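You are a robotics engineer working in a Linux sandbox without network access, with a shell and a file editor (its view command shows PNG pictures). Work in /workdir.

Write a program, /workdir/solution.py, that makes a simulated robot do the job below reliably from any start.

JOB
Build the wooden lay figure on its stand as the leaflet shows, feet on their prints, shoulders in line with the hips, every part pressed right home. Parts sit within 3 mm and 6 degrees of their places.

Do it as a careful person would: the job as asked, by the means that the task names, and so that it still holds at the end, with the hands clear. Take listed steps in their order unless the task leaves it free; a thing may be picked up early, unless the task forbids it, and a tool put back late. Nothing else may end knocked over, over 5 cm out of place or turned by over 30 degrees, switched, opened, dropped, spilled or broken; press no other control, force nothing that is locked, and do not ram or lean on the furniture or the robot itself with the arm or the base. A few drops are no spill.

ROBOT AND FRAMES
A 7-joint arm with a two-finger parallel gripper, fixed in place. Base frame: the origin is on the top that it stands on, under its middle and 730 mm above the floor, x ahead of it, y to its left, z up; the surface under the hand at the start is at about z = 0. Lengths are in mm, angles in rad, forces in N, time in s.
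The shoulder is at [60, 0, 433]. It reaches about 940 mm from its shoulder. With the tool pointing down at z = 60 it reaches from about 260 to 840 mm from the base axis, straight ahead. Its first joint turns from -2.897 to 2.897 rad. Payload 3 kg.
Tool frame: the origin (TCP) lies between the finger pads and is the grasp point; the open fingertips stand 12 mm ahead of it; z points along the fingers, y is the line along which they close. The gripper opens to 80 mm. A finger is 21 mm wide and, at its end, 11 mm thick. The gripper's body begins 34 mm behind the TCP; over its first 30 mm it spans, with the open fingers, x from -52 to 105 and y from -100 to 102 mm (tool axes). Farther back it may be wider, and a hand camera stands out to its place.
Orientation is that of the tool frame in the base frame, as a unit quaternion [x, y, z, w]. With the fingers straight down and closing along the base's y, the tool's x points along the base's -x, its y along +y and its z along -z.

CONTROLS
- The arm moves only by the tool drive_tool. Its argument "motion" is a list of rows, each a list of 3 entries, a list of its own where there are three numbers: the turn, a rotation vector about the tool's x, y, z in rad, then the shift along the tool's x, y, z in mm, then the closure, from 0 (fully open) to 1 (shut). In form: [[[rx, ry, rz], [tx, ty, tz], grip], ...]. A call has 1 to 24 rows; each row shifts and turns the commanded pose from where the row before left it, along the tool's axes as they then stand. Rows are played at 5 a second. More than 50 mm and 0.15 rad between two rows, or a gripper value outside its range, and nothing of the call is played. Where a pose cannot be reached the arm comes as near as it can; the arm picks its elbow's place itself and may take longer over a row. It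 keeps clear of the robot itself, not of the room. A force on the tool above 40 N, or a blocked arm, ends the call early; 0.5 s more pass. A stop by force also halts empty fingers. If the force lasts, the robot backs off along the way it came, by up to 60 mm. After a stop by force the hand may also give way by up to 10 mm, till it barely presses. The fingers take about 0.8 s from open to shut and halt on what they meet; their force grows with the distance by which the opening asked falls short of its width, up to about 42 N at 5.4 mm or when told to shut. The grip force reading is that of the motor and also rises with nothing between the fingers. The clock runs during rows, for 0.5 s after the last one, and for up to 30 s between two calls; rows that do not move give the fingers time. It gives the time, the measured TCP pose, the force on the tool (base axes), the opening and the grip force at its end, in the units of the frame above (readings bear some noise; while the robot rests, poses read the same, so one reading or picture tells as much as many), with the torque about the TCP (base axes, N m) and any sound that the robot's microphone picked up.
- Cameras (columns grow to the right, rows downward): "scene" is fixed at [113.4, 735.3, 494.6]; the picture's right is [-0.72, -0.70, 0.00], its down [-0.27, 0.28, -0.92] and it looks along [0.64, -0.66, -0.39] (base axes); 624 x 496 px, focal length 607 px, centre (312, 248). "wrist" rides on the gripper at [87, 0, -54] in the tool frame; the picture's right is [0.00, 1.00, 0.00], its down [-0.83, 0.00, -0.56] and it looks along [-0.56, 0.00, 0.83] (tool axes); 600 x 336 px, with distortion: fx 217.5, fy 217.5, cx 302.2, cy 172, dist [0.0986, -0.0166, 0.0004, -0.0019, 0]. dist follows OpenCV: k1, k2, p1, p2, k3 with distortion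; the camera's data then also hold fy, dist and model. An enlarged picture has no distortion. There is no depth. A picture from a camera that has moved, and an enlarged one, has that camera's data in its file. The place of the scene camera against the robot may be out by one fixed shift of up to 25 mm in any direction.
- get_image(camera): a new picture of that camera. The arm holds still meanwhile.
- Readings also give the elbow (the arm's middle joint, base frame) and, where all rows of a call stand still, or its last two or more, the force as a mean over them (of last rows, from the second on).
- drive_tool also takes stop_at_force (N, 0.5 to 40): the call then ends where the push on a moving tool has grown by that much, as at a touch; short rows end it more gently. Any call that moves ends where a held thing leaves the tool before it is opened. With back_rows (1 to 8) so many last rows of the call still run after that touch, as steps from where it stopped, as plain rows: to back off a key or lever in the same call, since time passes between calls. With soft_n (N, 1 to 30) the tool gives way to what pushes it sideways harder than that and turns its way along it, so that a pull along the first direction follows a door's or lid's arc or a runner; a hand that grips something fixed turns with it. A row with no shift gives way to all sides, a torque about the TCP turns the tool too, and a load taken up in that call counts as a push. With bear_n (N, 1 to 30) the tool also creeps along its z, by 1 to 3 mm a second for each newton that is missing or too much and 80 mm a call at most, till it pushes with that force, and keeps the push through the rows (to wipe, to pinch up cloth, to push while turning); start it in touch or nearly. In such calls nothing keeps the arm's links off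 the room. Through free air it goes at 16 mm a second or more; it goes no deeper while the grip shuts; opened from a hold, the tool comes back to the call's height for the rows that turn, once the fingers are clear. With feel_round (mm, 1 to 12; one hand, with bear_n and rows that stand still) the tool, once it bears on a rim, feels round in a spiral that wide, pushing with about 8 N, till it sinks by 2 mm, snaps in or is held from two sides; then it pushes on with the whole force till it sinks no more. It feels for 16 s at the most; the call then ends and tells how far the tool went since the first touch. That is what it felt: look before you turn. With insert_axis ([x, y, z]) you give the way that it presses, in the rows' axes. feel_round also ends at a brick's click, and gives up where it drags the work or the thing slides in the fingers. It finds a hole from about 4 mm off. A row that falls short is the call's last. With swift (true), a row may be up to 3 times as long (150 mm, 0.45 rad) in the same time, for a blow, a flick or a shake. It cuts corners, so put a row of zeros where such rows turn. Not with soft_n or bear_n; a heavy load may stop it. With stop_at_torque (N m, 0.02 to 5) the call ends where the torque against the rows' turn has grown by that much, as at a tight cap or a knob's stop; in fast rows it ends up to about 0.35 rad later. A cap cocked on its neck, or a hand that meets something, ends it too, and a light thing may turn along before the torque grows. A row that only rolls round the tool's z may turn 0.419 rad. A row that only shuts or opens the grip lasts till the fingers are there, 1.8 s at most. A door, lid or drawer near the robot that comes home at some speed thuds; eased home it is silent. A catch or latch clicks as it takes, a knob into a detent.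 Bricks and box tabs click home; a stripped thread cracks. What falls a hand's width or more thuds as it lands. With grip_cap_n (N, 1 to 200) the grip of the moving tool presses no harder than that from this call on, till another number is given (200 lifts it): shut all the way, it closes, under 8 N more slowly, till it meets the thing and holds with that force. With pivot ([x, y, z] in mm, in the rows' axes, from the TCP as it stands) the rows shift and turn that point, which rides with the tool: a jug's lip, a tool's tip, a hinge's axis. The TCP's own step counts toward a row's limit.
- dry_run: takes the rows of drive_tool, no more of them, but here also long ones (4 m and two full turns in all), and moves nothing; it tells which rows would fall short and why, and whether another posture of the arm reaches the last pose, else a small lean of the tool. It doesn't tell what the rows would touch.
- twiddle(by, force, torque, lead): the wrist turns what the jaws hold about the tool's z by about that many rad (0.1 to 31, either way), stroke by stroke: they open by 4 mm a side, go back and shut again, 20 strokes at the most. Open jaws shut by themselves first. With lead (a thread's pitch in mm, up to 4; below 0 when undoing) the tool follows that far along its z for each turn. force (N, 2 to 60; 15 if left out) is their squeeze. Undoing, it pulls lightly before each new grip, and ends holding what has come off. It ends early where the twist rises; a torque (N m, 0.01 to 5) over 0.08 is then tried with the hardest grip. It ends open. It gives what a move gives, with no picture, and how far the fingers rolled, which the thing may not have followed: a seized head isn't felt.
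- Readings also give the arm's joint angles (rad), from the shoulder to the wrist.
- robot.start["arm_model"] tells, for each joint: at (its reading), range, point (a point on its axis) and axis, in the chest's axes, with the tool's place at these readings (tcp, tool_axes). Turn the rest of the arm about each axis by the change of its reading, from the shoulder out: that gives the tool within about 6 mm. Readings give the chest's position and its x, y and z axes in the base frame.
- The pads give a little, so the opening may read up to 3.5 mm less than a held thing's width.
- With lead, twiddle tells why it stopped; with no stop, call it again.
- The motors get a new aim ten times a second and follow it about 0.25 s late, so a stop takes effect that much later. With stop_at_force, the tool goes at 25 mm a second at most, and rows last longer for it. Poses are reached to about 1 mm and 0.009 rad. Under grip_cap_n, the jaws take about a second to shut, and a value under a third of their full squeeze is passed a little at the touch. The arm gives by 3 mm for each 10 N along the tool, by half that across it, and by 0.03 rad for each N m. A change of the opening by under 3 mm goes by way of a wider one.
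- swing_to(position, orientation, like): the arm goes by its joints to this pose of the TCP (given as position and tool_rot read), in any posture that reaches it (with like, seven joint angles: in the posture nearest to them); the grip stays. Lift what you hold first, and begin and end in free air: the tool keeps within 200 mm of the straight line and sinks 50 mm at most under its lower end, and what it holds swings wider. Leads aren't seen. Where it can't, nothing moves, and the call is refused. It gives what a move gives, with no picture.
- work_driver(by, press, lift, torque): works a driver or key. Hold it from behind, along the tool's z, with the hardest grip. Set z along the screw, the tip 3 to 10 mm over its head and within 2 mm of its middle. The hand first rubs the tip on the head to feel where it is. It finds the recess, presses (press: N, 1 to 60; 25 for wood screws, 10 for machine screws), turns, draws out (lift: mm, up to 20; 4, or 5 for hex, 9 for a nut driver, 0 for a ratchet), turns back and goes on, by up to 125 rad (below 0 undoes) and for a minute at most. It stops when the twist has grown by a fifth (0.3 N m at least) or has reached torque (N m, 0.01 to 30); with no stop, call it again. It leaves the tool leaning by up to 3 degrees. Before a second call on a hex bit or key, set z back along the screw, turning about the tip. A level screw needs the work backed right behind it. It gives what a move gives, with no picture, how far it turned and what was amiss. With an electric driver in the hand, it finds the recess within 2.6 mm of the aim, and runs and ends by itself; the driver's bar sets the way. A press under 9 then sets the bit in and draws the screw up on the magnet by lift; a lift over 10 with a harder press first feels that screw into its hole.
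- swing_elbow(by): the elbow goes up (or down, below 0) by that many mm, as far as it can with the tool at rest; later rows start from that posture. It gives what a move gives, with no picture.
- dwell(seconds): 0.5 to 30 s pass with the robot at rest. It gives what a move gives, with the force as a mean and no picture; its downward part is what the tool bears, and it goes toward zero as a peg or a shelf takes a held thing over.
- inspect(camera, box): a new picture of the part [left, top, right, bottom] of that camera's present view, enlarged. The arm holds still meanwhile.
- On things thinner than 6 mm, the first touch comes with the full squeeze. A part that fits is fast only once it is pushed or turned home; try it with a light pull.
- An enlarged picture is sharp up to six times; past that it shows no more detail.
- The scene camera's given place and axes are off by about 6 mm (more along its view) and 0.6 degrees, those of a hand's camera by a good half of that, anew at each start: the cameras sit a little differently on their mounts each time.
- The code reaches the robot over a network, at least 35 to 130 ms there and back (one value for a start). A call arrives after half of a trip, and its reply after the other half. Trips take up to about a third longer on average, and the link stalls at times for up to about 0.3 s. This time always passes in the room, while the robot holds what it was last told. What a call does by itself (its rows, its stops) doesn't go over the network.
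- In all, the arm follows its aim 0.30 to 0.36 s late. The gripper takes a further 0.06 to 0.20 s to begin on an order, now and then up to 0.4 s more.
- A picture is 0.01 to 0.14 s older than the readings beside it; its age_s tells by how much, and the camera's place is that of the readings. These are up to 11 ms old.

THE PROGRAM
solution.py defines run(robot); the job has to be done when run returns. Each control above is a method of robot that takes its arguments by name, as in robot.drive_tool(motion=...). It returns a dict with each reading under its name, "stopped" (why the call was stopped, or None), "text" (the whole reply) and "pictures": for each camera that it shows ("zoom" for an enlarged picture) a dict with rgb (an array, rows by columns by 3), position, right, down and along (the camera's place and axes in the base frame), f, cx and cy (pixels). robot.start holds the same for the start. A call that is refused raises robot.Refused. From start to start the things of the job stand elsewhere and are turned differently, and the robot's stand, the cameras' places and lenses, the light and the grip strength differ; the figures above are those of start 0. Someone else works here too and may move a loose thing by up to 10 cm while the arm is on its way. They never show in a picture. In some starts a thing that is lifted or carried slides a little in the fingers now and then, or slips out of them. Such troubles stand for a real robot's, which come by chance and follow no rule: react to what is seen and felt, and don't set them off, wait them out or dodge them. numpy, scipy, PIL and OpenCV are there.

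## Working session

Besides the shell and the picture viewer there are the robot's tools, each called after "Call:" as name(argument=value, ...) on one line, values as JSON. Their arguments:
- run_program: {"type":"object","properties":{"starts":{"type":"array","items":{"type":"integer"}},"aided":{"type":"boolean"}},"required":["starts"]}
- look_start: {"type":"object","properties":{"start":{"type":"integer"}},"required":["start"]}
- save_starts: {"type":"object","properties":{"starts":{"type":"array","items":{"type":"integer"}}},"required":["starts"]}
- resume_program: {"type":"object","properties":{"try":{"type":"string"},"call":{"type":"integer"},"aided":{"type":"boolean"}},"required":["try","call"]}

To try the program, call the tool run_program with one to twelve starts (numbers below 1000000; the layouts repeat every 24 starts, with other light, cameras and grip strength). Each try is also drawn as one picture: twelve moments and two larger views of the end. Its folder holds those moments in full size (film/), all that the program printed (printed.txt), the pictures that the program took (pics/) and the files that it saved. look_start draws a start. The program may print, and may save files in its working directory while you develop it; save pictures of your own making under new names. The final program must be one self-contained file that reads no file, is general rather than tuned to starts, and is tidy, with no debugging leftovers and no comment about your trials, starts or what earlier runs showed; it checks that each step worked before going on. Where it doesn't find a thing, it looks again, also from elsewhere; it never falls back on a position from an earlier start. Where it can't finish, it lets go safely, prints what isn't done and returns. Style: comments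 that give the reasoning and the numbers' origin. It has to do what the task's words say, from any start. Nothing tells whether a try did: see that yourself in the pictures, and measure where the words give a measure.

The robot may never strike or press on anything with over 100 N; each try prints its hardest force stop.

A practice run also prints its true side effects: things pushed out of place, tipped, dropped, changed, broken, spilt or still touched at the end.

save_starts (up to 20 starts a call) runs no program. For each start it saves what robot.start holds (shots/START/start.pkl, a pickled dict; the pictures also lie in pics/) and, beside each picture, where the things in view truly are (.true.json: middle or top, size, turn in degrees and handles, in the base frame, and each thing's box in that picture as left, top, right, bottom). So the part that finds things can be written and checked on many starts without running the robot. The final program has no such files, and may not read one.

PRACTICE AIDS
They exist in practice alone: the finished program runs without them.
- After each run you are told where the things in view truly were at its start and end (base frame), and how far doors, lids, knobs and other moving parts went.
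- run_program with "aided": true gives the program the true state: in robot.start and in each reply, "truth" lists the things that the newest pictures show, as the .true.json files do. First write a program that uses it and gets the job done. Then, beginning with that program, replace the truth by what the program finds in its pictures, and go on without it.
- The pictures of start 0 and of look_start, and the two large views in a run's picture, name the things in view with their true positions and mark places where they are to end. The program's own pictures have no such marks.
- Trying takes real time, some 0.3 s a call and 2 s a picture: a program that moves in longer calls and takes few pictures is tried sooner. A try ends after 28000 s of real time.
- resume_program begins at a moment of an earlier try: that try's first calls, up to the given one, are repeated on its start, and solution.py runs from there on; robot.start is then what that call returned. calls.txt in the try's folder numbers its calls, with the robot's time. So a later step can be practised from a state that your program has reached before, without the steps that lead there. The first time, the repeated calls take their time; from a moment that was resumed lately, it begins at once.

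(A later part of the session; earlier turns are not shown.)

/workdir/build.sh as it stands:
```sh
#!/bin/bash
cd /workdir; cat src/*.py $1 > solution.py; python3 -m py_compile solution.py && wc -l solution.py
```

```bash
cd /workdir && cat src/g_*.py
```

```text
# ---------------------------------------------------------------------------
# Finding the loose parts: which pixels show wood, what volume fits those
# pixels in all the views, and which part in which pose fits that volume.
# ---------------------------------------------------------------------------
class Part(Body):
    """A piece of the figure. `sure` says whether its kind and pose are beyond doubt."""

    def __init__(self, kind, where, doubt=FIXED, pinch=None):
        """The doubt is in the base's axes about its middle or, if it is held, in the tool's about the `pinch`."""
        pivot = apply(where, SHAPES[kind].centre) if pinch is None else pinch
        super().__init__(SHAPES[kind], where, doubt, pinch is not None, inv(where) @ shift(*pivot))
        self.kind, self.sure, self.likely, self.merit = kind, False, False, 0.0

    def middle(self):
        return apply(self.pose, self.shape.centre)

    def twins(self, count=12):
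        """Poses in which it looks just the same."""
        spins = circle(LOOKALIKES.get(self.kind, count))
        if len(spins) == count:  # a round part: begin with its y level, as fingers would close on it
            spins = spins + np.arctan2(self.pose[2, 1], self.pose[2, 0])
        return self.pose @ turn(np.outer(spins, EZ))

    def like(self, other, within):
        """Whether the other is of its kind and has no point more than `within` mm from its place on this one."""
        corners = np.c_[self.shape.corners, np.ones(len(self.shape.corners))].T
        return self.kind == other.kind and np.linalg.norm((self.twins(36) - other.pose) @ corners, axis=1).max(1).min() < within


def table_edges(views, bench):
    """The table's low and high corner in the bench's frame: beyond its edges the colour changes."""
    table, images = np.array([MAT_LOW - 400.0, MAT_HIGH + 400.0]), [warmth(view) for view in views]
    beyond = np.arange(14, 300, 3)
    for side, axis in ((1, 0), (1, 1), (0, 0)):  # the fourth edge is hidden by the leaflet
        edge = (MAT_LOW, MAT_HIGH)[side][axis] + (2 * side - 1) * beyond
        lines = grid(edge, np.linspace(MAT_LOW[1 - axis], MAT_HIGH[1 - axis], 40), [TABLE_LEVEL])
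        lines = apply(bench, lines[:, [axis, 1 - axis, 2]]).reshape(len(beyond), -1, 3)
        colours = np.concatenate([sample(view, image, lines) for view, image in zip(views, images)], 1)
        rise = colours - colours[0]
        changed = (rise > 0.12).sum(1) > 0.6 * np.isfinite(rise).sum(1) + 5
        if changed.any():
            table[side, axis] = edge[np.argmax(changed)]
    return table


def evidence(view, world):
    """For each pixel: up to 1 if it shows loose wood, down to -1 if it shows none, 0 if there is no telling."""
    pixels, bench, table = np.dstack(np.meshgrid(*map(np.arange, view.size))), world.bench, world.table
    high, low = (apply(inv(bench), view.on_level(pixels, bench[2, 3] + z)) for z in (MAT_LEVEL, TABLE_LEVEL))
    covered, misleading, disc = np.zeros((3, *pixels.shape[:2]), np.uint8)
    for shape, where in hand_blockers(view) + [(b.shape, b.place_in(view)) for b in world.fixtures() + world.in_hand()]:
        for mask in {DISC: [disc], LEAFLET: [misleading], RACK: [covered]}.get(shape, [covered, misleading]):
            view.draw(shape, where, mask=mask)
    covered, misleading, disc = (cv2.dilate(mask, np.ones((5, 5))) > 0 for mask in (covered, misleading, disc))
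    desk = ((low[..., :2] > table[0] + 5) & (low[..., :2] < table[1] - 5)).all(-1) & ~misleading
    image, (red, light, blue) = warmth(view), np.moveaxis(view.smooth, 2, 0)
    mat, bare = on_mat(high, -5) & ~covered & ~disc, desk & ~on_mat(high, 12) & ~covered & ~disc
    if (mat | bare).sum() < 3000:
        return np.zeros(image.shape, np.float32)
    plain = np.percentile(image[bare], 30) if bare.sum() > 1500 else np.percentile(image[mat], 30) + 0.38
    # Shade warms the table a little and glare cools it, so its warmth is taken at each brightness.
    levels = np.arange(0, 256, 10)
    curve = [image[bare & (abs(light - level) < 6)] for level in levels]
    curve = [min(np.percentile(c, 40), plain + 0.12 * (1 - level / 255)) if len(c) > 100 else plain
             for c, level in zip(curve, levels)]
    lead = np.interp(light, [110, 255], [0.38, 0.1])  # wood is that much warmer than an equally bright table
    wood = (image - np.interp(light, levels, curve) - 0.45 * lead) / (0.25 * lead)
    if mat.sum() > 1500:  # on the dark mat, brightness gives away even the wood that glare has bleached
        dark, cool = np.percentile(light[mat], 50), np.percentile(image[mat], 40)
        wood = np.where(mat, np.maximum((image - cool - 0.5) / 0.15, (light - 0.5 * dark - 115) / 25), wood)
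    wood[disc] = 0
    if (disc & ~covered).sum() > 500:  # the disc is as warm as the parts, but they are yellower, by about 0.1
        hue = np.percentile(((light - blue) / np.maximum(red - blue, 1))[disc & ~covered], 40)
        wood[disc] = (((light - blue - hue * (red - blue)) / (light + 20) - 0.05) / 0.035)[disc]
    wood = cv2.morphologyEx(np.clip(wood, -1, 1).astype(np.float32), cv2.MORPH_CLOSE, np.ones((5, 5)))  # pins, slots
    return np.where(wood > 0, wood * desk, wood * ~covered * np.where(light > 240, 0.4, 1)).astype(np.float32)


class Hull:
    """A grid in the bench's frame: near 1 where all the views see wood, near -1 where some see none."""

    CELL = 2.5

    def __init__(self, views, maps, world, low, high):
        self.origin, self.floor = np.array(low, float), world.floor
        count = ((np.array(high) - low) / self.CELL).astype(int) + 1
        sums = np.zeros((*count[::-1], 2), np.float32)
        for view, wood in zip(views, maps):
            both = np.dstack([np.maximum(wood, 0), np.maximum(-wood, 0)])
            lens = np.array([[view.f, 0, view.middle[0]], [0, view.f, view.middle[1]], [0, 0, 1]])
            for k in range(count[2]):
                level = inv(view.eye) @ world.bench @ shift(*self.origin + k * self.CELL * EZ)
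                sums[k] += cv2.warpPerspective(both, lens @ (level[:3, [0, 1, 3]] * [self.CELL, self.CELL, 1]),
                                               count[:2].tolist(), flags=cv2.INTER_LINEAR | cv2.WARP_INVERSE_MAP)
        yes, no = sums.T
        # Two views must agree on wood, and one clear sight through a cell outweighs two of wood.
        self.values = np.full(count, -1, np.float32)
        self.values[1:-1, 1:-1, 1:-1] = ((yes - 2.5 * no - 1.2) / (yes + 2.5 * no + 1.2))[1:-1, 1:-1, 1:-1]

    def at(self, points):
        cells = np.moveaxis(np.round((points - self.origin) / self.CELL).astype(int), -1, 0)
        return self.values.ravel()[np.ravel_multi_index(cells, self.values.shape, mode="clip")]

    def matters(self, blob):
        """A lump of over 0.8 cm3 (the neck has 2.3) that doesn't float."""
        return len(blob) * self.CELL ** 3 > 800 and (blob[:, 2] - self.floor(blob)).min() < 22

    def blobs(self):
        """The points of each lump, the largest first."""
        labels = ndimage.label(self.values > 0.1)[0]
        points, mine = np.argwhere(labels) * self.CELL + self.origin, labels[labels > 0]
        return sorted(filter(self.matters, (points[mine == k] for k in np.unique(mine))), key=len, reverse=True)

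    def search(self, shape, lie, blob, chance):
        """The pose, at rest and about as `lie` has it, in which the shape fills the most of the blob: (mm3, pose).

        Each round keeps the best of a few hundred poses and scatters new ones round them.
        """
        core, middle, count = shape.core, shape.core.mean(0), 300
        spins = turn(np.outer(chance.uniform(0, 2 * np.pi, count), EZ))
        rots = (spins @ turn(chance.normal(0, 0.25, (count, 3)) * (chance.random((count, 1)) < 0.5)) @ lie)[:, :3, :3]
        places = blob[chance.integers(len(blob), size=count)]
        places[::2] = blob.mean(0) + chance.normal(0, 2, (count // 2, 3))
        for scatter in np.geomspace(1, 0.15, 9):
            low = (shape.corners - middle) @ rots.swapaxes(1, 2) + places[:, None]
            places[:, 2] += (self.floor(low) - low[..., 2]).max(1)
            filled = self.at((core - middle) @ rots.swapaxes(1, 2) + places[:, None]).mean(1)
            best = np.argsort(-filled)[:15]
            found = filled[best[0]] * shape.volume, pose(rots[best[0]], places[best[0]]) @ shift(*-middle)
            noise = scatter * chance.normal(size=(count, 6)) * (np.arange(count) >= len(best))[:, None]
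            parents = np.resize(best, count)
            rots, places = turn(0.25 * noise[:, 3:])[:, :3, :3] @ rots[parents], places[parents] + 4 * noise[:, :3]
        return found


def lies(kind):
    """The ways in which a part can come to rest."""
    on_back, on_side = turn(np.pi / 2 * EX), turn(np.pi / 2 * EY)
    if kind == "arm":
        return [on_back, inv(on_back), turn(2 * EY), turn(-2 * EY)]
    return [np.eye(4), on_back] + {"foot": [on_side, inv(on_side)], "pelvis": [on_side], "chest": [on_side]}.get(kind, [])


class Finder:
    """Explains the wood in a set of views, part by part."""

    def __init__(self, views, world):
        self.views, self.world, self.known = views, world, world.fixtures() + world.in_hand()
        self.maps = [evidence(view, world) for view in views]

    def explain(self, part):
        self.known.append(part)
        for view, wood in zip(self.views, self.maps):
            wood[(cv2.dilate(view.draw(part.shape, part.pose), np.ones((3, 3))) > 0) & (wood > 0)] = 0

    def rate(self, kind, where):
        """The part, fitted from a first guess. Its merit grows with the wooden pixels that it accounts for."""
        part = Part(kind, where, (3, 3, 3, 0.15, 0.15, 0.15))
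        fit([part], nearest_views(self.views, part.middle(), 6), (4, 2.5, 1.5), self.known)
        inside = np.concatenate([wood[view.draw(part.shape, part.pose, (LIGHT, DARK)) > 0] * view.grain(part.middle())
                                 for view, wood in zip(self.views, self.maps)])
        part.merit = inside.sum() * part.support
        part.likely = part.support > 0.42 and inside.sum() > 0.25 * abs(inside).sum() + 30
        return part

    def readings(self, hull, blob, kinds):
        """The parts and poses that the blob may be, the best first."""
        guesses = [(*hull.search(SHAPES[kind], lie, blob, self.world.chance), kind) for kind in kinds
                   for lie in lies(kind) if SHAPES[kind].volume < 3.5 * len(blob) * hull.CELL ** 3]
        guesses.sort(key=lambda guess: -guess[0])
        tried = []
        for _, where, kind in guesses[:6]:
            # A hull hardly tells a part's two ends apart, so it is also tried turned round.
            middle = shift(*apply(where, SHAPES[kind].core.mean(0)))
            flips = [HALF_TURN] if kind == "foot" or kind != "arm" and where[2, 2] < 0.7 else []
            for flip in [np.eye(4)] + flips:
                start = Part(kind, self.world.bench @ middle @ flip @ inv(middle) @ where)
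                if not any(start.like(other, 3) for other in tried):
                    tried.append(start)
        return sorted((self.rate(start.kind, start.pose) for start in tried), key=lambda part: -part.merit)

    def find(self, wanted, expected, low, high):
        """Parts for the list of kinds, as far as they are found, and the points of the lumps left over."""
        sites, strays = [], []
        for guess in expected:  # these need no search if they are still there
            part = self.rate(guess.kind, guess.pose)
            if part.likely and part.support > 0.5 and part.like(guess, 6):
                sites.append([part])
                self.explain(part)
        blobs = Hull(self.views, self.maps, self.world, low, high).blobs()
        while blobs:
            blob = blobs.pop(0)
            hull = Hull(self.views, self.maps, self.world, blob.min(0) - 25, blob.max(0) + 25)
            blob = blob[hull.at(blob) > 0.1]  # what the parts found so far leave of it
            if hull.matters(blob):
                site = [part for part in self.readings(hull, blob, sorted(set(wanted))) if part.likely]
                if site:
                    sites.append(site)
                    self.explain(site[0])
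                    blobs.append(blob)
                else:
                    strays.append(apply(self.world.bench, blob))
        # The kit is known, so each site gets the kind that suits the whole best.
        choices = [[next((part for part in site if part.kind == kind), None) for kind in wanted] for site in sites]
        worth = np.reshape([[part.merit if part else 0 for part in row] for row in choices], (len(sites), len(wanted)))
        chosen = {i: choices[i][j] for i, j in zip(*linear_sum_assignment(-worth)) if choices[i][j]}
        for i, part in chosen.items():
            rival = max((other.merit for other in sites[i] if not other.like(part, 5)), default=0)
            part.sure = part.support > 0.6 and rival < 0.8 * part.merit
        strays += [apply(site[0].pose, site[0].shape.skin) for i, site in enumerate(sites) if i not in chosen]
        return list(chosen.values()), strays
```

```bash
cd /workdir && cat src/h_*.py
```

```text
# ---------------------------------------------------------------------------
# What stands where, and how to go and look.
# ---------------------------------------------------------------------------
SCENE_SLACK = {"scene": (1.0, 1.0, 1.0, 1e-3, 1e-3, 1e-3)}  # how far the two cameras may disagree


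@cache
def figure_shape(built):
    lofts = [(apply(np.frombuffer(place).reshape(4, 4), rings), stuff)
             for kind, place in built for rings, stuff in SHAPES[kind].lofts]
    return Shape(PRINTS.lofts + DISC.lofts + lofts)


class World:
    def __init__(self, robot):
        self.robot, self.chance = robot, np.random.default_rng(0)
        self.bench = self.stand = self.leaflet = self.held = None
        self.table = np.array([MAT_LOW - 400, MAT_HIGH + 40.0])  # in the bench's frame, till its edges are seen
        self.built = []    # (kind, home on the stand) of the parts that are on the figure
        self.amiss = None  # (part, home) for one of them that isn't quite home
        self.loose, self.strays, self.scene_aligned = None, [], False
        self.shunned = []  # tool poses at which something went wrong

    def fixtures(self):
        """All but the loose parts, as bodies."""
        return self.surroundings() + [Body(shape, self.stand, FIXED) for shape in (DISC, PRINTS)] + [
            Part(kind, self.stand @ home) for kind, home in self.built]

    def surroundings(self):
        things = ((RACK, self.bench), (PLATE, np.eye(4)), (LEAFLET, self.leaflet))
        return [Body(shape, where, FIXED) for shape, where in things if where is not None]

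    def in_hand(self):
        return [self.held] if self.held else []

    def floor(self, points):
        """The level of the disc, the mat or the table under points in the bench's frame."""
        on_disc = norm((points - apply(inv(self.bench), self.stand[:3, 3]))[..., :2]) < 57
        return np.where(on_disc, 0, np.where(on_mat(points), MAT_LEVEL, TABLE_LEVEL))

    def space(self, without=()):
        # Big things are sampled more coarsely, and get a margin for that.
        margins = {DISC: 1.0, RACK: 1.0, PLATE: 3.0, LEAFLET: 7.0}
        bodies = [b for b in self.fixtures() + (self.loose or []) if b not in without]
        clouds = [(apply(b.pose, b.shape.skin), margins.get(b.shape, 0.0)) for b in bodies]
        clouds += [(apply(self.bench, np.r_[MAT_RIM, STUDS.skin]), -1.0)] + [(points, 2.0) for points in self.strays]
        if self.leaflet is None:  # it may stand anywhere behind the mat
            wall = apply(LEAFLET_LEAN, grid(np.arange(-500, 501, 12), [0], np.arange(0, 310, 12)))
            clouds.append((apply(self.bench, wall + [0, MAT_LOW[1] - 5, TABLE_LEVEL]), 7.0))
        if self.loose is None:  # so may the parts, up to the height of the arms on their rack
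            lid = grid(np.arange(-420, 421, 14), np.arange(-260, 261, 14), [RACK_TOP[2, 3] + 10])
            clouds.append((apply(self.bench, lid), 7.0))
        # The room is unknown beyond the leaflet's back and the table's far end: keep out of there.
        heights = np.arange(0, 600, 20)
        fence = np.r_[grid(np.arange(-500, 501, 20), [MAT_LOW[1] - 270], heights),
                      grid([MAT_HIGH[0] + 170], np.arange(-420, 301, 20), heights)]
        return Space(self.robot.kinematics, self.bench, clouds + [(apply(self.bench, fence), 10.0)])

    def load(self):
        return None if self.held is None else apply(self.held.pose, self.held.shape.sparse_skin)

    def step_clear(self, space, first=None):
        """Move straight out into the open, unless the hand is there already."""
        robot = self.robot
        if not space.in_the_open(robot.tool, robot.opening, self.load(), slack=4):
            out = space.way_out(robot.tool, robot.q, robot.opening, self.load(), first)
            goal = out[0] if out else shift(*(40 * unit(EZ - robot.tool[:3, 2]))) @ robot.tool
            if not robot.drive(goal, 10):
                raise Trouble(f"the way out was stopped ({robot.stopped})")

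    def travel(self, space, goal, q):
        robot = self.robot
        self.step_clear(space)
        stops = space.route(robot.q, q, robot.opening, self.load())
        if stops is None:
            raise Trouble("there is no clear way for the arm")
        for stop in stops:
            if self.held:
                robot.glide(stop)
            elif stop is not stops[-1]:
                robot.swing_joints(stop)
        robot.swing(goal, q)

    def viewpoints(self, space, targets, distance, blockers):
        """Random clear poses that aim the wrist camera at a target: (pose, posture, cost, targets in sight)."""
        robot, count = self.robot, 320
        aims = targets[self.chance.integers(len(targets), size=count)]
        # Far out the tool has to lean outward, and close in toward the base, to be within reach.
        outward = np.cross(unit(aims * [1, 1, 0]), EZ) * np.interp(norm(aims[:, :2]), [200, 400, 700, 900],
                                                                   [-0.4, 0, 0, 0.5])[:, None]
        lean = outward + self.chance.normal(0, [0.25, 0.25, 0], (count, 3))
        tools = turn(lean) @ turn(np.outer(self.chance.uniform(0, 2 * np.pi, count), EZ)) @ DOWN
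        sights = unit(self.chance.uniform([-0.4, -0.45, 1], [0.4, 0.25, 1], (count, 3)))  # above the fingers
        reach = apply(robot.mount, sights * distance * self.chance.uniform(0.9, 1.25, (count, 1)))
        tools[:, :3, 3] = aims - (tools[:, :3, :3] @ reach[..., None])[..., 0]
        postures, strain = robot.kinematics.solve(tools)
        found = []
        for k in np.flatnonzero(np.isfinite(strain) & (space.link_gaps(postures) > ROOMY + 5)):
            if not space.in_the_open(tools[k], robot.opening, self.load(), slack=-3):
                continue
            view = View("wrist", robot.lenses["wrist"], tools[k] @ robot.mount, tools[k], robot.opening)
            seen = view.shows(view.project(targets), 12)
            held = [(part.shape, part.place_in(view)) for part in self.in_hand()]
            seen[seen] = ~hidden(view, targets[seen], hand_blockers(view) + held + blockers)
            found.append((tools[k], postures[k], strain[k] + norm(lean[k]), seen))
        return found

    def look_round(self, targets, distance, count, half=None, on_table=True, calibrating=False):
        """Pictures of the targets from `count` places, chosen to tell the most about where they are."""
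        robot, space = self.robot, self.space()
        self.step_clear(space)
        blockers = [(b.shape, b.pose) for b in self.fixtures() + (self.loose or [])]
        options = []
        for tool, q, cost, seen in self.viewpoints(space, targets, distance, blockers):
            eye = tool @ robot.mount
            rays = targets - eye[:3, 3]
            if on_table:  # against the wooden floor a part hardly shows
                worth = seen * np.where(self.over_table(eye[:3, 3], rays), 1, 0.15)
            else:
                worth = seen * 1.0
            # How the picture of each target moves with the target, and with the camera on its mount.
            across = (np.eye(3) - unit(rays)[:, None] * unit(rays)[..., None]) * (
                worth * distance / norm(rays))[:, None, None]
            if calibrating:
                turning = np.cross(rays[:, None], eye[:3, :3].T).swapaxes(1, 2) / distance
                across = np.concatenate([across, across @ eye[:3, :3], across @ turning], 2)
            options.append((tool, q, cost, across.swapaxes(1, 2) @ across))
        chosen, known = [], 0.02 * np.eye(9 if calibrating else 3)
        for _ in range(min(count, len(options))):
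            visited = [robot.q] + [option[1] for option in chosen]
            gains = [np.linalg.slogdet(known + info)[1].mean() - 0.1 * cost - 0.03 * abs(q - visited).max(1).min()
                     for _, q, cost, info in options]
            chosen.append(options.pop(int(np.argmax(gains))))
            known = known + chosen[-1][3]
        views = []
        while chosen:
            tool, q, _, _ = chosen.pop(int(np.argmin([abs(option[1] - robot.q).sum() for option in chosen])))
            try:
                self.travel(space, tool, q)
            except Trouble:
                if robot.stopped:
                    raise
                continue  # the other pictures will have to do
            views.append(robot.look(None if half is None else targets.mean(0), half))
        if not views:
            raise Trouble("there is no place to look from")
        return views

    def over_table(self, eye, rays):
        """Which rays end on the table."""
        ends = eye + rays * (self.bench[2, 3] + TABLE_LEVEL - eye[2]) / np.minimum(rays[..., 2:], -1e-3)
        local = apply(inv(self.bench), ends)[..., :2]
        return ((local > self.table[0]) & (local < self.table[1])).all(-1)

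    def figure(self, doubt, count=None):
        """The stand and the first `count` of the parts built on it, as one body."""
        built = tuple((kind, home.tobytes()) for kind, home in self.built[:count])
        return Body(figure_shape(built), self.stand, doubt)

    def find_stand(self):
        """Look for the stand from where the hand is; failing that, from higher up and facing other ways."""
        robot = self.robot
        for roll in (None, None, -0.8, -2.4, 0.8, -3.3, 1.8):
            if roll is not None:
                robot.swing_joints(np.r_[robot.q[:6], roll])
            middle = spot_stand(robot.look(), robot.tool[:3, 3], 650)
            if middle is not None:
                views = [robot.look(middle, 75)]
                disc = best_fit(DISC, [shift(*middle)], views, (12, 6, 3), FLAT)
                stand = best_fit(PRINTS, [shift(*disc.pose[:3, 3]) @ turn(a * EZ) for a in circle(18)], views,
                                 (4, 2, 1), (2, 2, *FLAT[2:]))
                if stand.support > 0.45:
                    self.bench = self.stand = stand.pose
                    return
            if robot.tool[2, 3] < 400:
                robot.drive(shift(0, 0, 420 - robot.tool[2, 3]) @ robot.tool, 40)
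        raise Trouble("the stand is nowhere to be seen")

    def calibrate_wrist(self):
        """Find the camera's true place on the hand from pictures of the stand's prints."""
        views = self.look_round(self.bench[None, :3, 3] + [0, 0, 10], 205, 6, half=55, calibrating=True)
        stand = self.figure((8, 8, 2, 0.003, 0.003, 0.05))
        first = fit([stand], views, (9, 5), cameras={"wrist": (4, 4, 4, 0.01, 0.01, 0.01)})["wrist"]
        stand.shape = PRINTS
        second = fit([stand], views, (3, 1.5, 0.8, 0.5), cameras={"wrist": (3, 3, 3, 0.01, 0.01, 0.01)})["wrist"]
        if stand.support < 0.55:
            raise Trouble("the stand's prints don't fit the pictures")
        self.robot.mount = self.robot.mount @ first @ second
        self.bench = self.stand = levelled(stand.pose)

    def find_leaflet(self):
        wall = apply(LEAFLET_LEAN, grid(np.arange(-320, 321, 80), [0], [50, 220])) + [0, MAT_LOW[1] - 45, TABLE_LEVEL]
        self.leaflet = find_leaflet(self.look_round(apply(self.bench, wall), 380, 3, on_table=False), self.bench)

    def wanted(self):
        """The kinds of the parts that should be lying about."""
        kinds = [kind for kind, homes in STEPS for _ in homes]
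        for kind in [kind for kind, _ in self.built] + [part.kind for part in self.in_hand()]:
            kinds.remove(kind)
        return kinds

    def survey(self):
        """Find all the loose parts: from all round, then from nearby where in doubt."""
        for reach in (45, 160):  # how far beyond the mat to search
            low, high = np.maximum(MAT_LOW - reach, self.table[0]), np.minimum(MAT_HIGH + reach, self.table[1])
            targets = apply(self.bench, grid(*map(np.arange, low, high, (40, 40)), [TABLE_LEVEL + 20]))
            covered = [b.shape.inside(apply(inv(b.pose), targets), 5) for b in self.fixtures()]
            views = self.look_round(targets[~np.any(covered, 0)], 280, 10)
            self.check_bench(views)
            self.table = table_edges(views, self.bench)
            if self.built:
                views += self.review()
            region = np.r_[low - 60, TABLE_LEVEL - 3], np.r_[high + 60, RACK_TOP[2, 3]]
            self.identify(views, region)
            doubts = [part.middle() for part in self.loose if not part.sure]
            if len(self.loose) < len(self.wanted()):
                doubts += [points.mean(0) for points in self.strays[:4]]
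            for point in doubts:
                views += self.look_round(point[None], 200, 3, half=60)
            if doubts:
                self.identify(views, region)
            if len(self.loose) == len(self.wanted()):
                return

    def identify(self, views, region):
        (kind, homes), wanted = self.due(), self.wanted()
        expected = [part for part in self.loose or [] if part.sure and part.kind != "arm"]
        expected += [Part("arm", self.bench @ slot) for slot in RACK_SLOTS]
        expected += [Part(kind, self.stand @ home @ shift(0, 0, 2)) for home in homes]  # it may have fallen onto its pin
        self.loose, self.strays = Finder(views, self).find(wanted, [p for p in expected if p.kind in wanted], *region)
        for part, home in itertools.product(list(self.loose), homes):
            if part.kind == kind and self.is_on(part, home):
                self.loose.remove(part)
                self.built.append((kind, home))
                self.amiss = part, home

    def is_on(self, part, home):
        """Whether at least 3 mm of the pin or peg is in its hole."""
        local = inv(self.stand @ home) @ part.pose
        return norm(local[:2, 3]) < 3 and -3 < local[2, 3] < PIN_LENGTH - 3 and local[2, 2] > 0.95

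    def check_bench(self, views):
        """The bench and the stand are loose too: measure them anew, and search for the stand if it has gone."""
        others = self.surroundings() + self.in_hand()
        figure = self.figure(FLAT)
        fit([figure], views, (8, 4, 2), others)
        for view in views:
            middle = spot_stand(view, self.stand[:3, 3], 130) if figure.support < 0.55 else None
            if middle is not None:
                starts = [shift(*middle[:2], self.stand[2, 3]) @ turn(a * EZ) @ turn(heading(self.stand) * EZ)
                          for a in np.linspace(-1.3, 1.3, 7)]
                figure = best_fit(figure.shape, [figure.pose] + starts, nearest_views(views, middle, 5),
                                  (10, 5, 3, 2), FLAT, others)
        if figure.support < 0.35:
            raise Trouble("the stand isn't to be seen")
        carried = figure.pose @ inv(self.stand) @ self.bench
        bench = best_fit(Shape(MAT.lofts + RACK.lofts, gap=2), [self.bench, carried], views, (10, 5, 2.5), FLAT)
        self.stand = levelled(figure.pose)
        if bench.support > 0.45:
            self.bench = levelled(bench.pose)

    def review(self):
        """Look the whole figure over and judge each of its parts. Returns the wrist camera's views."""
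        top = max(home[2, 3] + HEIGHT.get(kind, 0) for kind, home in self.built)
        targets = apply(self.stand, np.concatenate([ring(35, 35, z, 6) for z in np.linspace(10, top, 4)]))
        views = self.look_round(targets, 200 + top / 4, 3, half=top / 2 + 45, on_table=False)
        heights = np.arange(35, top + 35, 90) if self.scene_aligned else []
        sides = [self.robot.look(apply(self.stand, z * EZ), 58, "scene") for z in heights]
        self.judge(views + sides, 0)
        if self.amiss:  # make sure from nearer, before handling the figure again
            part, home = self.amiss
            near = self.look_round(part.middle() + ring(30, 30, 0, 6), 190, 3, part.shape.radius + 25, on_table=False)
            self.judge(views + sides + near, 0)
            if self.amiss and self.amiss[1] is not home:
                self.amiss = None
        return views

    def judge(self, views, first):
        """Fit the built parts from the `first` on, each by itself. Strike off those that are gone; note one amiss."""
        base, entries = self.figure((1.5, 1.5, 0.7, 0.002, 0.002, 0.01), first), self.built[first:]
        parts = [Part(kind, self.stand @ home, (1.5, 1.5, 3, 0.02, 0.02, 0.1 if kind in LOOKALIKES else 1e-4))
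                 for kind, home in entries]
        fit([base] + parts, views, (5, 2.5, 1.5, 1), self.surroundings() + self.loose + self.in_hand(), SCENE_SLACK)
        self.built, self.amiss = self.built[:first], None
        for part, (kind, home) in zip(parts, entries):
            # A part that is hard to make out must still be there if it bears one that is plain to see.
            bears = kind != "arm" and any(other.support > 0.5 and place[2, 3] > home[2, 3] and abs(place - home)[0, 3] < 20
                                          for other, (_, place) in zip(parts, entries))
            if part.support > 0.35 or part.seen < 25 or bears:
                self.built.append((kind, home))
                off = unstep(inv(base.pose @ home) @ part.pose)
                # Three quarters of the job's 3 mm and 6 degrees; the rest is left for the measurement's error.
                if not self.amiss and part.support > 0.45 and (norm(off[:3]) > 2.25 or norm(off[3:]) > np.radians(4.5)):
                    self.amiss = part, home
        return parts, base

    def align_scene(self):
        """Find the scene camera's true place from the things that the wrist camera has measured."""
        robot = self.robot
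        views = [robot.look(camera="scene"), robot.look(self.stand[:3, 3], 170, "scene")]
        things = [self.figure(FIXED), Body(MAT, self.bench, FIXED), Body(RACK, self.bench, FIXED)]
        things += [Part(part.kind, part.pose, (0.4, 0.4, 0.4, 1e-5, 1e-5, 1e-5)) for part in self.loose if part.sure]
        slide = slide_onto(views[1], things, 55)  # 25 mm, 6 mm more and 0.6 degrees, the last two taken twice
        for view in views:
            view.eye = shift(*-slide) @ view.eye
        fit(things, views, (9, 6, 4, 2.5, 1.5), cameras={"scene": (25, 25, 25, 0.015, 0.015, 0.015)})
        self.scene_aligned = np.median([thing.support for thing in things if thing.seen > 20] or [0]) > 0.45
        if self.scene_aligned:
            robot.scene_eye = views[0].eye

    def close_views(self, point, half):
        """Enlarged pictures from where the hand is, and from the side if the scene camera can be trusted."""
        cameras = ["wrist", "scene"] if self.scene_aligned else ["wrist"]
        return [self.robot.look(point, half, camera) for camera in cameras]

    def check_parts(self):
        """Someone may have moved a part: its outline then frames the bare mat."""
        view = self.robot.look()
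        wood = evidence(view, self)
        for part in self.loose:
            inside = wood[view.draw(part.shape, part.pose, (LIGHT, DARK)) > 0]
            if inside.sum() < -0.4 * len(inside) - 15:
                raise Trouble(f"a {part.kind} is no longer where it was")

    def refit(self, part):
        """A resting part, measured again from close by."""
        seen = Part(part.kind, part.pose, (3, 3, 0.5, 0.03, 0.03, 0.1))
        others = self.fixtures() + [other for other in self.loose if other is not part]
        fit([seen], [self.robot.look(part.middle(), part.shape.radius + 15)], (3, 1.5, 0.8), others)
        if seen.support < 0.4 or not seen.like(part, 3.5):
            raise Trouble(f"the {part.kind} isn't as it was seen")
        return seen

    def due(self):
        """The kind of part that the leaflet asks for next, and its free places."""
        for kind, homes in STEPS:
            free = [home for home in homes if not any(home is taken for _, taken in self.built)]
            if free:
                return kind, free
        return None, []
```

```bash
cd /workdir && cat src/i_*.py
```

```text
# ---------------------------------------------------------------------------
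# Choosing a grip with which a part can be both taken and put in its place.
# ---------------------------------------------------------------------------
def holds(kind):
    """Where a part has two opposite faces for the pads: (pose with y along the closing line, width, cost)."""
    if kind == "arm":
        found = [(shift(*SHOULDER) @ turn(a * EZ) @ DOWN, 17.6, 0) for a in circle(2)]
        # Farther from the peg, a slight turn in the fingers moves it more.
        for a, b, share, width, cost in ((SHOULDER, ELBOW, 0.4, 15.2, 0.4), (SHOULDER, ELBOW, 0.6, 14.2, 0.6),
                                         (ELBOW, WRIST, 0.38, 12.9, 1.5)):
            along = shift(*a + share * (b - a)) @ swing(EZ, b - a)
            found += [(along @ turn(c * EZ), width, cost) for c in circle(12)]
        return found
    # The widest ring near the top (height, width, spin, cost), so that the squeeze has no slope to act on.
    rings = {"foot": [(16.4, 15.1, a, 0) for a in circle(12)], "shin": [(40, 18, 0, 0)], "thigh": [(50, 22.8, 0, 0)],
             "pelvis": [(10, 32.8, 0, 0), (8, 52.2, np.pi / 2, 1)], "waist": [(8.5, 25.8, 0, 0)],
             "chest": [(27, 33.8, 0, 0), (39, 54.5, np.pi / 2, 1)], "neck": [(11, 13.4, 0, 0)],
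             "head": [(20, 25.3, 0, 0)]}[kind]
    if kind != "head":  # the pin is a last resort: a short slide and the part is gone
        rings += [(HEIGHT[kind] + 5, 5, a, 1.5) for a in circle(12)[:{"foot": 12, "pelvis": 6, "chest": 6}.get(kind, 1)]]
    return [(shift(0, 0, z) @ turn(a * EZ) @ DOWN, width, cost) for z, width, a, cost in rings]


# Where on the pad the part is touched (x, z, cost): the nearer to its border, the sooner it is lost.
CONTACTS = sorted(((x, z, (x / 7) ** 2 + ((z - GROOVE) / 7) ** 2) for x in (0, -3, 3, -6, 6)
                   for z in (GROOVE, 5, 7, 8.5, 10, 11)), key=lambda contact: contact[2])


def outward(kind, pose_):
    """The way to leave by: an upright arm moves aside as it rises, so that its hand stays clear."""
    return EZ + pose_[:3, 0] if kind == "arm" and pose_[2, 2] > 0.9 else EZ


class Stop:
    """Where the hand holds a part at rest, with its ways in and out when empty and when laden."""

    def __init__(self, place, tool, lift, opening, empty, laden, cost):
        self.place, self.tool, self.lift, self.opening = place, tool, lift, opening
        self.empty, self.laden, self.cost = empty, laden, cost


class Site:
    """The poses that a part has, or may be given, at one end of a move; each with a cost."""

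    def __init__(self, world, part, places, costs=0.0, lift=5.0):
        self.kind, self.shape, self.places, self.lift = part.kind, part.shape, np.array(places), lift
        self.costs, self.shunned = np.broadcast_to(costs, len(places)), np.reshape(world.shunned, (-1, 4, 4))
        self.space, self.kinematics = world.space(without=[part]), world.robot.kinematics

    def leaning(self, grip):
        """The cost of each place with that grip, from the tool's attitude alone: best upright, with level pads."""
        tools = self.places @ grip
        down, askew = -tools[:, 2, 2], abs(tools[:, 2, 1])
        sane = (down > -0.2) & (askew < 0.55) & (self.space.height(tools[:, :3, 3] - 180 * tools[:, :3, 2]) > 60)
        return np.where(sane, self.costs + 1.2 * (1 - down) + 2 * askew, np.inf)

    def reach(self, grip, width):
        """Postures and costs for each place; inf where the arm can't get or the hand plainly has no room."""
        tools, costs = self.places @ grip, self.leaning(grip)
        for k in np.flatnonzero(costs < np.inf):
            tried = (norm((self.shunned - tools[k])[:, :3, 3]) < 25) & (norm(rotvec(inv(self.shunned) @ tools[k])) < 0.3)
            costs[k] += 2.5 * tried.sum() if self.space.hand_gap(tools[k] @ shift(0, 0, -16), width + 8) > 0 else np.inf
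        postures, strains = np.zeros((len(tools), 7)), np.full(len(tools), np.inf)
        far = norm(tools[:, :3, 3] - self.kinematics.points[0]) > 900
        tools[far] = tools[far] @ shift(0, 0, -10)  # at the end of the arm's reach, the fingertips may just do
        near_base = norm((tools[:, :3, 3] - 200 * tools[:, :3, 2] - self.kinematics.points[0])[:, :2]) < 270
        # Close to the base, a rolled forearm puts the wrist beside the tool instead of between it and the column.
        for twists, allowed in (([0], True), ([-2.4, -1.2, 1.2, 2.4], near_base)):
            left = np.repeat(np.flatnonzero((costs < np.inf) & (strains == np.inf) & allowed), len(twists))
            if len(left):
                q, strain = self.kinematics.solve(tools[left], twist=np.resize(twists, len(left)))
                strain += np.where(self.space.link_gaps(q) > 5, 0.5 * (len(twists) > 1), np.inf)
                order = np.argsort(-strain)  # the best is written last
                postures[left[order]], strains[left[order]] = q[order], strain[order]
        return postures, costs + strains

    def stop(self, grip, width, reach=None, limit=np.inf):
        """The cheapest clear way to hold the part here with that grip, if there is one that costs under `limit`."""
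        best, load, (postures, costs) = None, apply(inv(grip), self.shape.sparse_skin), reach or self.reach(grip, width)
        for k in np.argsort(costs):
            tool, lifted = self.places[k] @ grip, shift(0, 0, self.lift) @ self.places[k] @ grip
            if costs[k] >= limit:
                break
            for opening, price in ((min(width + 16, FULLY_OPEN), 0), (width + 8, 0.4)):
                gap = min(self.space.hand_gap(tool, opening), self.space.hand_gap(tool, width))
                cost = costs[k] + price + 1.5 * max(0, 1 - gap / 8) ** 2
                if gap < TIGHT or cost >= limit:
                    continue
                (q,), (strain,) = self.kinematics.solve(tool, postures[k])
                if strain == np.inf or self.space.hand_gap(lifted, width) < TIGHT:
                    break
                laden = self.space.way_out(lifted, q, width, load, outward(self.kind, self.places[k]))
                empty = laden and self.space.plus(apply(self.places[k], self.shape.skin)).way_out(tool, q, opening)
                if empty:
                    best, limit = Stop(self.places[k], tool, self.lift, opening, empty, laden, cost), cost - 0.1
                    break
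        return best


class Move:
    """The cheapest grip for taking a part from one site to another; `cost` is inf if none is under `limit`."""

    TILTS = np.radians([0, *np.outer([12, 24, 35, 45, 57, 70, 90, 105, 120], [1, -1]).ravel()])
    # In a corner the fingers may have to come askew; closing, they turn the light part to suit them.
    SKEWS = [(np.eye(4), 0.0)] + [(turn(np.radians(angle) * axis), 1.5 + angle / 15)
                                  for angle in (14, 28, 42) for axis in (EX, -EX, EZ, -EZ)]

    def __init__(self, part, source, target, limit):
        self.part, self.cost, self.limit = part, np.inf, limit
        queue, ticket = [], itertools.count()
        for (hold, width, cost), tilt in itertools.product(holds(part.kind), self.TILTS):
            final = hold @ turn(tilt * EY)
            leaving = target.leaning(final).min()
            for skew, price in self.SKEWS if leaving < np.inf else []:
                first = hold @ skew @ turn(tilt * EY)
                # Askew, the part spans more of a pad's 20 mm.
                wide = (width + 20 * np.sqrt(1 - min(skew[1, 1], 1) ** 2)) / skew[1, 1]
                queue.append((cost + price + source.leaning(first).min() + leaving, next(ticket),
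                              (first, final, wide, width, cost + price), None))
        # Best first: a grip is looked at more closely only while it may still beat the best one so far.
        heapq.heapify(queue)
        reaches = {}
        while queue and queue[0][0] < self.limit:
            _, _, option, detail = heapq.heappop(queue)
            first, final, wide, width, cost = option
            if detail:
                self.consider(source, target, *option, *detail)
            elif wide < FULLY_OPEN - 8 and (taking := source.reach(first, wide))[1].min() < np.inf:
                if final.tobytes() not in reaches:
                    reaches[final.tobytes()] = target.reach(final, width)
                leaving = reaches[final.tobytes()]
                for x, z, price in CONTACTS:
                    heapq.heappush(queue, (cost + price + taking[1].min() + leaving[1].min(), next(ticket), option,
                                           (np.array([x, 0, z]), price, taking, leaving)))

    def consider(self, source, target, first, final, wide, width, cost, contact, price, taking, leaving):
        first, final, cost = first @ shift(*-contact), final @ shift(*-contact), cost + price
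        # The rest of the part has to stay 0.8 mm clear of the fingers, but for a bulge of 0.5 mm beside the touch.
        if gaps_to_hand(*apply(inv(final), self.part.shape.skin).T, width + 2.6).min() < 0.8:
            return
        take = source.stop(first, wide, taking, self.limit - cost - leaving[1].min())
        leave = take and target.stop(final, width, leaving, self.limit - cost - take.cost)
        if leave:
            self.first, self.final, self.width, self.contact, self.take, self.leave = first, final, width, contact, take, leave
            self.cost = cost + take.cost + leave.cost
            self.limit = self.cost - 0.25  # a slightly better one isn't worth the search


def source_of(world, part):
    racked = part.kind == "arm" and apply(inv(world.bench), part.pose[:3, 3])[2] > RACK_TOP[2, 3] - 10
    return Site(world, part, part.twins(24), lift=PEG_LENGTH + 5 if racked else 5)


def hover_height(kind):
    """With its bore or peg 4 mm clear of the figure."""
    return (PEG_LENGTH if kind == "arm" else PIN_LENGTH) + 4


def homes_of(world, part):
    places = np.concatenate([Part(part.kind, world.stand @ home).twins(24) for home in world.due()[1]])
    return Site(world, part, places, lift=hover_height(part.kind))


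def restings(kind):
    """How a part may be left on the mat: (attitude, height above the mat, cost)."""
    if kind != "arm":
        return [(np.eye(4), 0, 0)] + [(twin, 0, 2) for lie in lies(kind)[1:] for twin in Part(kind, lie).twins(2)]
    # An arm that lies on its edge can't be turned to suit the figure. Let go of at a slant, it topples onto its back.
    return [(lie, 0, 0) for lie in lies(kind)[:2]] + [
        (turn(slant * EX) @ lie, 8, 0.5) for lie in lies(kind)[2:] for slant in (-0.4, 0.4)]


def parking_for(world, part):
    """Free spots on the mat within easy reach: upright if that can be done, else lying."""
    spots = apply(world.bench, grid(*map(np.arange, MAT_LOW + 45, MAT_HIGH - 40, (15, 15)), [MAT_LEVEL]))
    space = world.space(without=[part])
    tall = cKDTree(space.columns.T[space.columns[2] > spots[0, 2] + 5, :2])
    room = np.minimum(tall.query(spots[:, :2])[0], 110)
    # The arm is nimblest about 500 mm out, and the hand needs 150 mm from the figure to lean any way.
    worth = room - 0.3 * abs(norm(spots[:, :2]) - 500) - np.maximum(170 - norm(spots - world.stand[:3, 3]), 0)
    worth[room < part.shape.radius + 8] = -np.inf
    places, costs = [], []
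    for rank in range(2):
        spot = spots[np.argmax(worth)]
        worth[norm(spots - spot) < 70] -= 100
        for attitude, height, cost in restings(part.kind):
            lowest = apply(attitude, part.shape.corners)[:, 2].min()
            resting = shift(*-apply(attitude, part.shape.centre)[:2], height - lowest) @ attitude
            places += [shift(*spot) @ turn(a * EZ) @ resting for a in circle(8)]
            costs += [0.4 * rank + cost] * 8
    return Site(world, part, places, costs)


def homing(world, part, limit):
    return Move(part, source_of(world, part), homes_of(world, part), limit)


def parking(world, part, limit):
    return Move(part, source_of(world, part), parking_for(world, part), limit)


def after(world, move):
    """The world as it will be once the part is parked, and that part."""
    later, parked = copy(world), Part(move.part.kind, move.leave.place)
    later.loose = [parked if part is move.part else part for part in world.loose]
    return later, parked
```

```bash
cd /workdir && cat src/j_*.py; ./build.sh exp/t2.py
```

```text
# ---------------------------------------------------------------------------
# The job.
# ---------------------------------------------------------------------------
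IN_HAND = (3, 0.7, 3, 0.06, 0.15, 0.06)  # the pads centre a part, but it may slide and swivel between them
EASY, HARD, DESPERATE = 4.0, 7.0, 13.0  # limits for a Move's cost
FIRM = 6.0  # N: twice what latches a joint
UNLATCHED = ("pelvis", "arm")  # these only rest in their places; all other joints latch with a snap
MOST_SETBACKS, MOST_PARKINGS, MOST_RESEATINGS = 25, 3, 2  # in all, for each kind of part, and for each place


class Builder:
    def __init__(self, controls):
        self.robot = Robot(controls)
        self.world = World(self.robot)
        self.move = None  # the one by which the held part was taken
        self.calibrated = self.surveyed = self.looked_ahead = self.finished = False
        self.setbacks = self.setbacks_at_grip = 0
        self.parked, self.reseated = Counter(), Counter()

    def work(self):
        while not self.finished and self.setbacks < MOST_SETBACKS:
            try:
                self.advance()
            except (Trouble, self.robot.controls.Refused) as trouble:
                print(f"Setback: {trouble}.")
                self.setbacks, self.surveyed = self.setbacks + 1, False

    def advance(self):
        """Do the next thing that the state of the work calls for."""
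        world = self.world
        if self.robot.opening < 1.5:  # even a pin reads 3 mm
            world.held = None
        if not self.calibrated:
            world.find_stand()
            world.calibrate_wrist()
            self.calibrated = True
        elif not self.surveyed:
            if world.leaflet is None:
                world.find_leaflet()
            world.survey()
            if not world.scene_aligned:
                world.align_scene()
            self.surveyed = True
        elif world.held:
            self.deliver()
        elif self.can_mend():
            self.reseat(*world.amiss)
        elif world.due()[0]:
            self.fetch(self.clear_ahead() or self.choose())
        else:
            self.look_over()

    def can_mend(self):
        return self.world.amiss and self.reseated[self.world.amiss[1].tobytes()] < MOST_RESEATINGS

    def open_joints(self):
        """How many of the figure's joints have not been heard to latch, or have been heard to come loose."""
        return sum(kind not in UNLATCHED for kind, _ in self.world.built) - self.robot.latched

    def look_over(self):
        """The last check. Joints that are open are latched by a push on the head, which passes through them all."""
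        world = self.world
        world.review()
        if world.due()[0]:
            raise Trouble(f"the {world.due()[0]} has come off")
        if not self.can_mend() and self.open_joints() > 0:
            kind, (home,) = STEPS[-1]
            world.amiss = Part(kind, world.stand @ home), home
        self.finished = not self.can_mend()

    def clear_ahead(self):
        """A move that brings forward a part which the finished figure would put out of reach, or None."""
        world, later = self.world, copy(self.world)
        if self.looked_ahead or world.due()[0] in ("foot", "shin"):  # so far the figure is lower than a loose thigh
            return None
        for kind, homes in STEPS:
            parts = [part for part in later.loose if part.kind == kind]
            for part in parts if kind != world.due()[0] and not self.parked[kind] else []:
                if parking(later, part, EASY).cost == np.inf and (move := parking(world, part, EASY)).cost < np.inf:
                    return move
            if parts:
                later.built = later.built + [(kind, home) for home in homes]
                later.loose = [part for part in later.loose if part.kind != kind]
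        self.looked_ahead = True
        return None

    def choose(self):
        """The next move toward the leaflet's next step."""
        world, kind = self.world, self.world.due()[0]
        parts, may_park = [part for part in world.loose if part.kind == kind], self.parked[kind] < MOST_PARKINGS
        if not parts:
            raise Trouble(f"no {kind} is to be seen")
        # The harder of a pair goes first, so that it has the choice of places.
        for direct in sorted((homing(world, part, HARD) for part in parts), key=lambda move: -move.cost):
            if direct.cost > EASY and may_park:  # laid down in the open, it may be taken in a better way
                limit = min(direct.cost - 1.5, HARD)
                move = parking(world, direct.part, limit)
                if move.cost < limit and (direct.cost == np.inf or homing(*after(world, move), limit).cost < limit):
                    return move
            if direct.cost < np.inf:
                return direct
        neighbours = [other for other in world.loose if other.kind != kind and not self.parked[other.kind]
                      and any(norm(other.middle() - part.middle()) < 70 + part.shape.radius for part in parts)]
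        for plan, candidates, limit in ((parking, neighbours, HARD), (parking, parts * may_park, DESPERATE),
                                        (homing, parts, DESPERATE)):
            for part in candidates:
                if (move := plan(world, part, limit)).cost < np.inf:
                    return move
        raise Trouble(f"the {kind} can't be gripped")

    def grip(self, move):
        world, robot, part, take = self.world, self.robot, move.part, move.take
        space = world.space()
        world.step_clear(space)
        robot.open_to(take.opening)
        world.shunned.append(take.tool)  # till it has worked
        world.travel(space, *take.empty)
        world.check_parts()
        robot.feel_to(shift(*25 * unit((take.empty[0] - take.tool)[:3, 3])) @ take.tool, 10)
        tool = world.refit(part).pose @ inv(part.pose) @ take.tool
        robot.feel_to(tool)
        robot.settle(tool, move.contact, 0.7)
        robot.open_to(0)
        if not max(move.width - 5, 1.5) < robot.opening < take.opening - 6:
            found = robot.opening
            robot.open_to(take.opening)
            raise Trouble(f"the fingers closed to {found} mm on a {part.kind} of {move.width} mm")
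        world.shunned.pop()
        world.loose.remove(part)
        world.held = Part(part.kind, inv(move.final), IN_HAND, move.contact)
        self.move, self.setbacks_at_grip = move, self.setbacks

    def fetch(self, move):
        self.grip(move)
        self.robot.feel_to(shift(0, 0, move.take.lift) @ self.robot.tool, 3)
        self.robot.feel_to(move.take.laden[0], 10)

    def measure(self, at_figure=False):
        """Find how the part sits in the fingers; at the figure, also where that stands as the cameras see it."""
        world, robot, held, pinch = self.world, self.robot, self.world.held, self.move.contact
        views = world.close_views(apply(robot.tool, held.middle()) - 8 * EZ * at_figure,
                                  held.shape.radius + (28 if at_figure else 15))
        others = world.fixtures() + world.loose

        def fitted(start, searches):
            part = Part(held.kind, start, IN_HAND, pinch)
            fit([part], views, searches, others, SCENE_SLACK)
            return part

        part = fitted(held.pose, (3, 1.5, 0.8))
        if part.support < max(0.6, held.support - 0.1):  # it may have slid, rolled or swivelled: search, then refine
            for scatter in np.repeat([1.7, 0.6], [70, 15]):
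                nudge = shift(*pinch) @ step(scatter * world.chance.normal(0, IN_HAND) * [1, 0, 1, 1, 1, 0.5])
                other = fitted(nudge @ shift(*-pinch) @ (held if scatter > 1 else part).pose, (4, 2, 0.8))
                part = other if other.support > part.support + 0.02 else part
        if at_figure:
            figure = world.figure((2, 2, 0.5, 0.002, 0.002, 0.01))
            fit([part, figure], views, (4, 2, 1.2, 0.7), world.surroundings() + world.loose, SCENE_SLACK)
            self.figure_support = figure.support, figure.seen
            if figure.support > 0.35:
                world.stand = levelled(figure.pose)
            elif figure.seen > 25:
                raise Trouble("the figure isn't where it was")
        if part.support < 0.45:
            raise Trouble(f"the {held.kind} can't be made out in the fingers")
        world.held = part

    def deliver(self):
        """Mount the held part if it is due and the grip allows. After two setbacks with it, a fresh grip is best."""
        world = self.world
        world.step_clear(world.space())
        if self.setbacks < self.setbacks_at_grip + 2:
            self.measure()
            stop = world.held.kind == world.due()[0] and homes_of(world, world.held).stop(
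                inv(world.held.pose), self.move.width, limit=HARD)
            if stop:
                return self.mount(stop)
        return self.set_down()

    def tool_over(self, seat, height):
        """The tool's pose with the held part at that height over a seat on the stand."""
        return self.world.stand @ shift(0, 0, height) @ seat @ inv(self.world.held.pose)

    def height_over(self, seat):
        return (inv(self.world.stand @ seat) @ self.robot.tool @ self.world.held.pose)[2, 3]

    def hover(self, seat, height):
        """Bring the part over its seat, till pictures of both show it within 0.6 mm: a third of what a pin catches."""
        robot = self.robot
        robot.feel_to(self.tool_over(seat, height + 2))
        for _ in range(3):
            self.measure(at_figure=True)
            mouth, goal = self.world.held.pose[:3, 3], self.tool_over(seat, height)
            miss = apply(goal, mouth) - apply(robot.tool, mouth)
            if norm(miss[:2]) < 0.6 and norm(rotvec(inv(goal) @ robot.tool)) < 0.03:
                return
            robot.feel_to(goal, 3)
            robot.settle(goal, mouth)
            if norm(miss[:2]) < 1.5:
                return

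    def press(self, seat, aside=(0, 0, 0)):
        """Push the part down on its seat; True if it snapped home.

        On top of its pin it gets 4 N only, and on a tight stretch of the way up to 24 N. Once home it gets enough to
        latch the joints below it too, if any are open; but an arm hangs beside the fingers, and would turn in them.
        """
        robot, kind, before = self.robot, self.world.held.kind, self.robot.latched
        robot.drive(shift(*aside) @ self.tool_over(seat, -1), 1.2, stop_at_force=5)
        for _ in range(14):
            above = self.height_over(seat)
            harder = kind == "head" or kind != "arm" and self.open_joints() + (kind not in UNLATCHED) > 0
            wanted = 4 if above > 7 else 24 if above > 2 else 2 * FIRM if harder else FIRM
            self.trace(above)
            if robot.force[2] > wanted:
                break
            robot.bear(wanted + 1)
        robot.bear(4)
        return robot.latched > before and above < 2.5

    def trace(self, above):
        pass

    def mount(self, stop):
        world, robot, kind = self.world, self.robot, self.world.held.kind
        seat = inv(world.stand) @ stop.place
        world.travel(world.space(), *stop.laden)
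        self.measure()
        for aside in np.r_[np.zeros((2, 3)), ring(1.6, 1.6, 0, 5)]:  # twice as aimed, then round about
            self.hover(seat, stop.lift)
            if self.press(seat, aside):
                break
            if self.height_over(seat) < 7:  # without a snap, it may only have slid up between the fingers
                self.measure(at_figure=True)
                if self.height_over(seat) < 7:
                    break
            robot.drive(self.tool_over(seat, stop.lift), 2)
        else:
            world.shunned.append(stop.tool)
            raise Trouble(f"the {kind} didn't go home")
        self.leave_on(min(world.due()[1], key=lambda home: norm((home - seat)[:3, 3])), stop)

    def reseat(self, part, home):
        """Grip a part of the figure that isn't quite home, turn it into line and press it down again."""
        world, robot = self.world, self.robot
        self.reseated[home.tobytes()] += 1
        whole, world.built = world.built, [entry for entry in world.built if entry[1] is not home]
        site = Site(world, part, part.twins(24), lift=0)
        move = Move(part, site, site, HARD)
        try:
            if move.cost < np.inf:
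                world.loose.append(part)
                self.grip(move)
                now = inv(world.stand) @ robot.tool @ world.held.pose
                seat = min(Part(part.kind, home).twins(360), key=lambda seat: norm((seat - now)[:3, :3].ravel()))
                self.press(seat)
                self.leave_on(home, move.take)
        finally:  # whatever happens, the hand must not pull at the figure
            if world.held:
                self.let_go(move.take)
            if part in world.loose:
                world.loose.remove(part)
            if move.cost == np.inf:
                world.built = whole

    def let_go(self, stop):
        self.world.held = None
        self.robot.open_to(stop.opening)
        self.robot.feel_to(shift(*(stop.empty[0] - stop.tool)[:3, 3]) @ self.robot.tool, 8)

    def leave_on(self, home, stop):
        """Let go of the part on the figure, and see that it stays in its place."""
        world, kind, count = self.world, self.world.held.kind, len(self.world.built)
        world.built.append((kind, home))
        self.let_go(stop)
        shape = SHAPES[kind]
        world.judge(world.close_views(apply(world.stand @ home, shape.centre), shape.radius + 25), count)
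        if len(world.built) == count:
            raise Trouble(f"the {kind} didn't stay in its place")
        if world.amiss:
            world.review()

    def set_down(self):
        """Leave the held part on a free spot or, failing that, where it came from."""
        world, robot, held = self.world, self.robot, self.world.held
        stop = parking_for(world, held).stop(inv(held.pose), self.move.width) or self.move.take
        world.travel(world.space(), *stop.laden)
        # It may have slid since it was last seen, so the whole way down is felt.
        robot.drive(shift(0, 0, stop.lift) @ stop.tool, 5, stop_at_force=4)
        if not robot.stopped:
            robot.drive(shift(0, 0, -1.5) @ stop.tool, 1.5, stop_at_force=4)
        world.loose.append(Part(held.kind, stop.place))
        self.parked[held.kind] += 1
        self.surveyed = stop.place[2, 2] > 0.99  # if it isn't standing, it may roll or topple
        self.let_go(stop)

    def stand_down(self):
        """Leave nothing in the hand and the hand clear, and tell what isn't done."""
        world, robot = self.world, self.robot
        if world.held:
            try:
                self.set_down()
            except (Trouble, robot.controls.Refused):  # lower it onto whatever lies below
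                robot.drive(shift(0, 0, -robot.tool[2, 3]) @ robot.tool, 5, stop_at_force=3)
                world.held = None
                robot.open_to(min(robot.opening + 12, FULLY_OPEN))
        if world.bench is not None:
            with suppress(Trouble, robot.controls.Refused):
                world.step_clear(world.space())
        if world.wanted():
            print(f"Not done: {', '.join(world.wanted())} not on the figure.")
        elif world.amiss:
            print(f"Not done: the {world.amiss[0].kind} may not be right home.")
        else:
            print("The figure is built." if self.finished else "Not done: the figure could not be checked.")


def run(robot):
    builder = Builder(robot)
    try:
        builder.work()
    finally:
        builder.stand_down()
2192 solution.py
```

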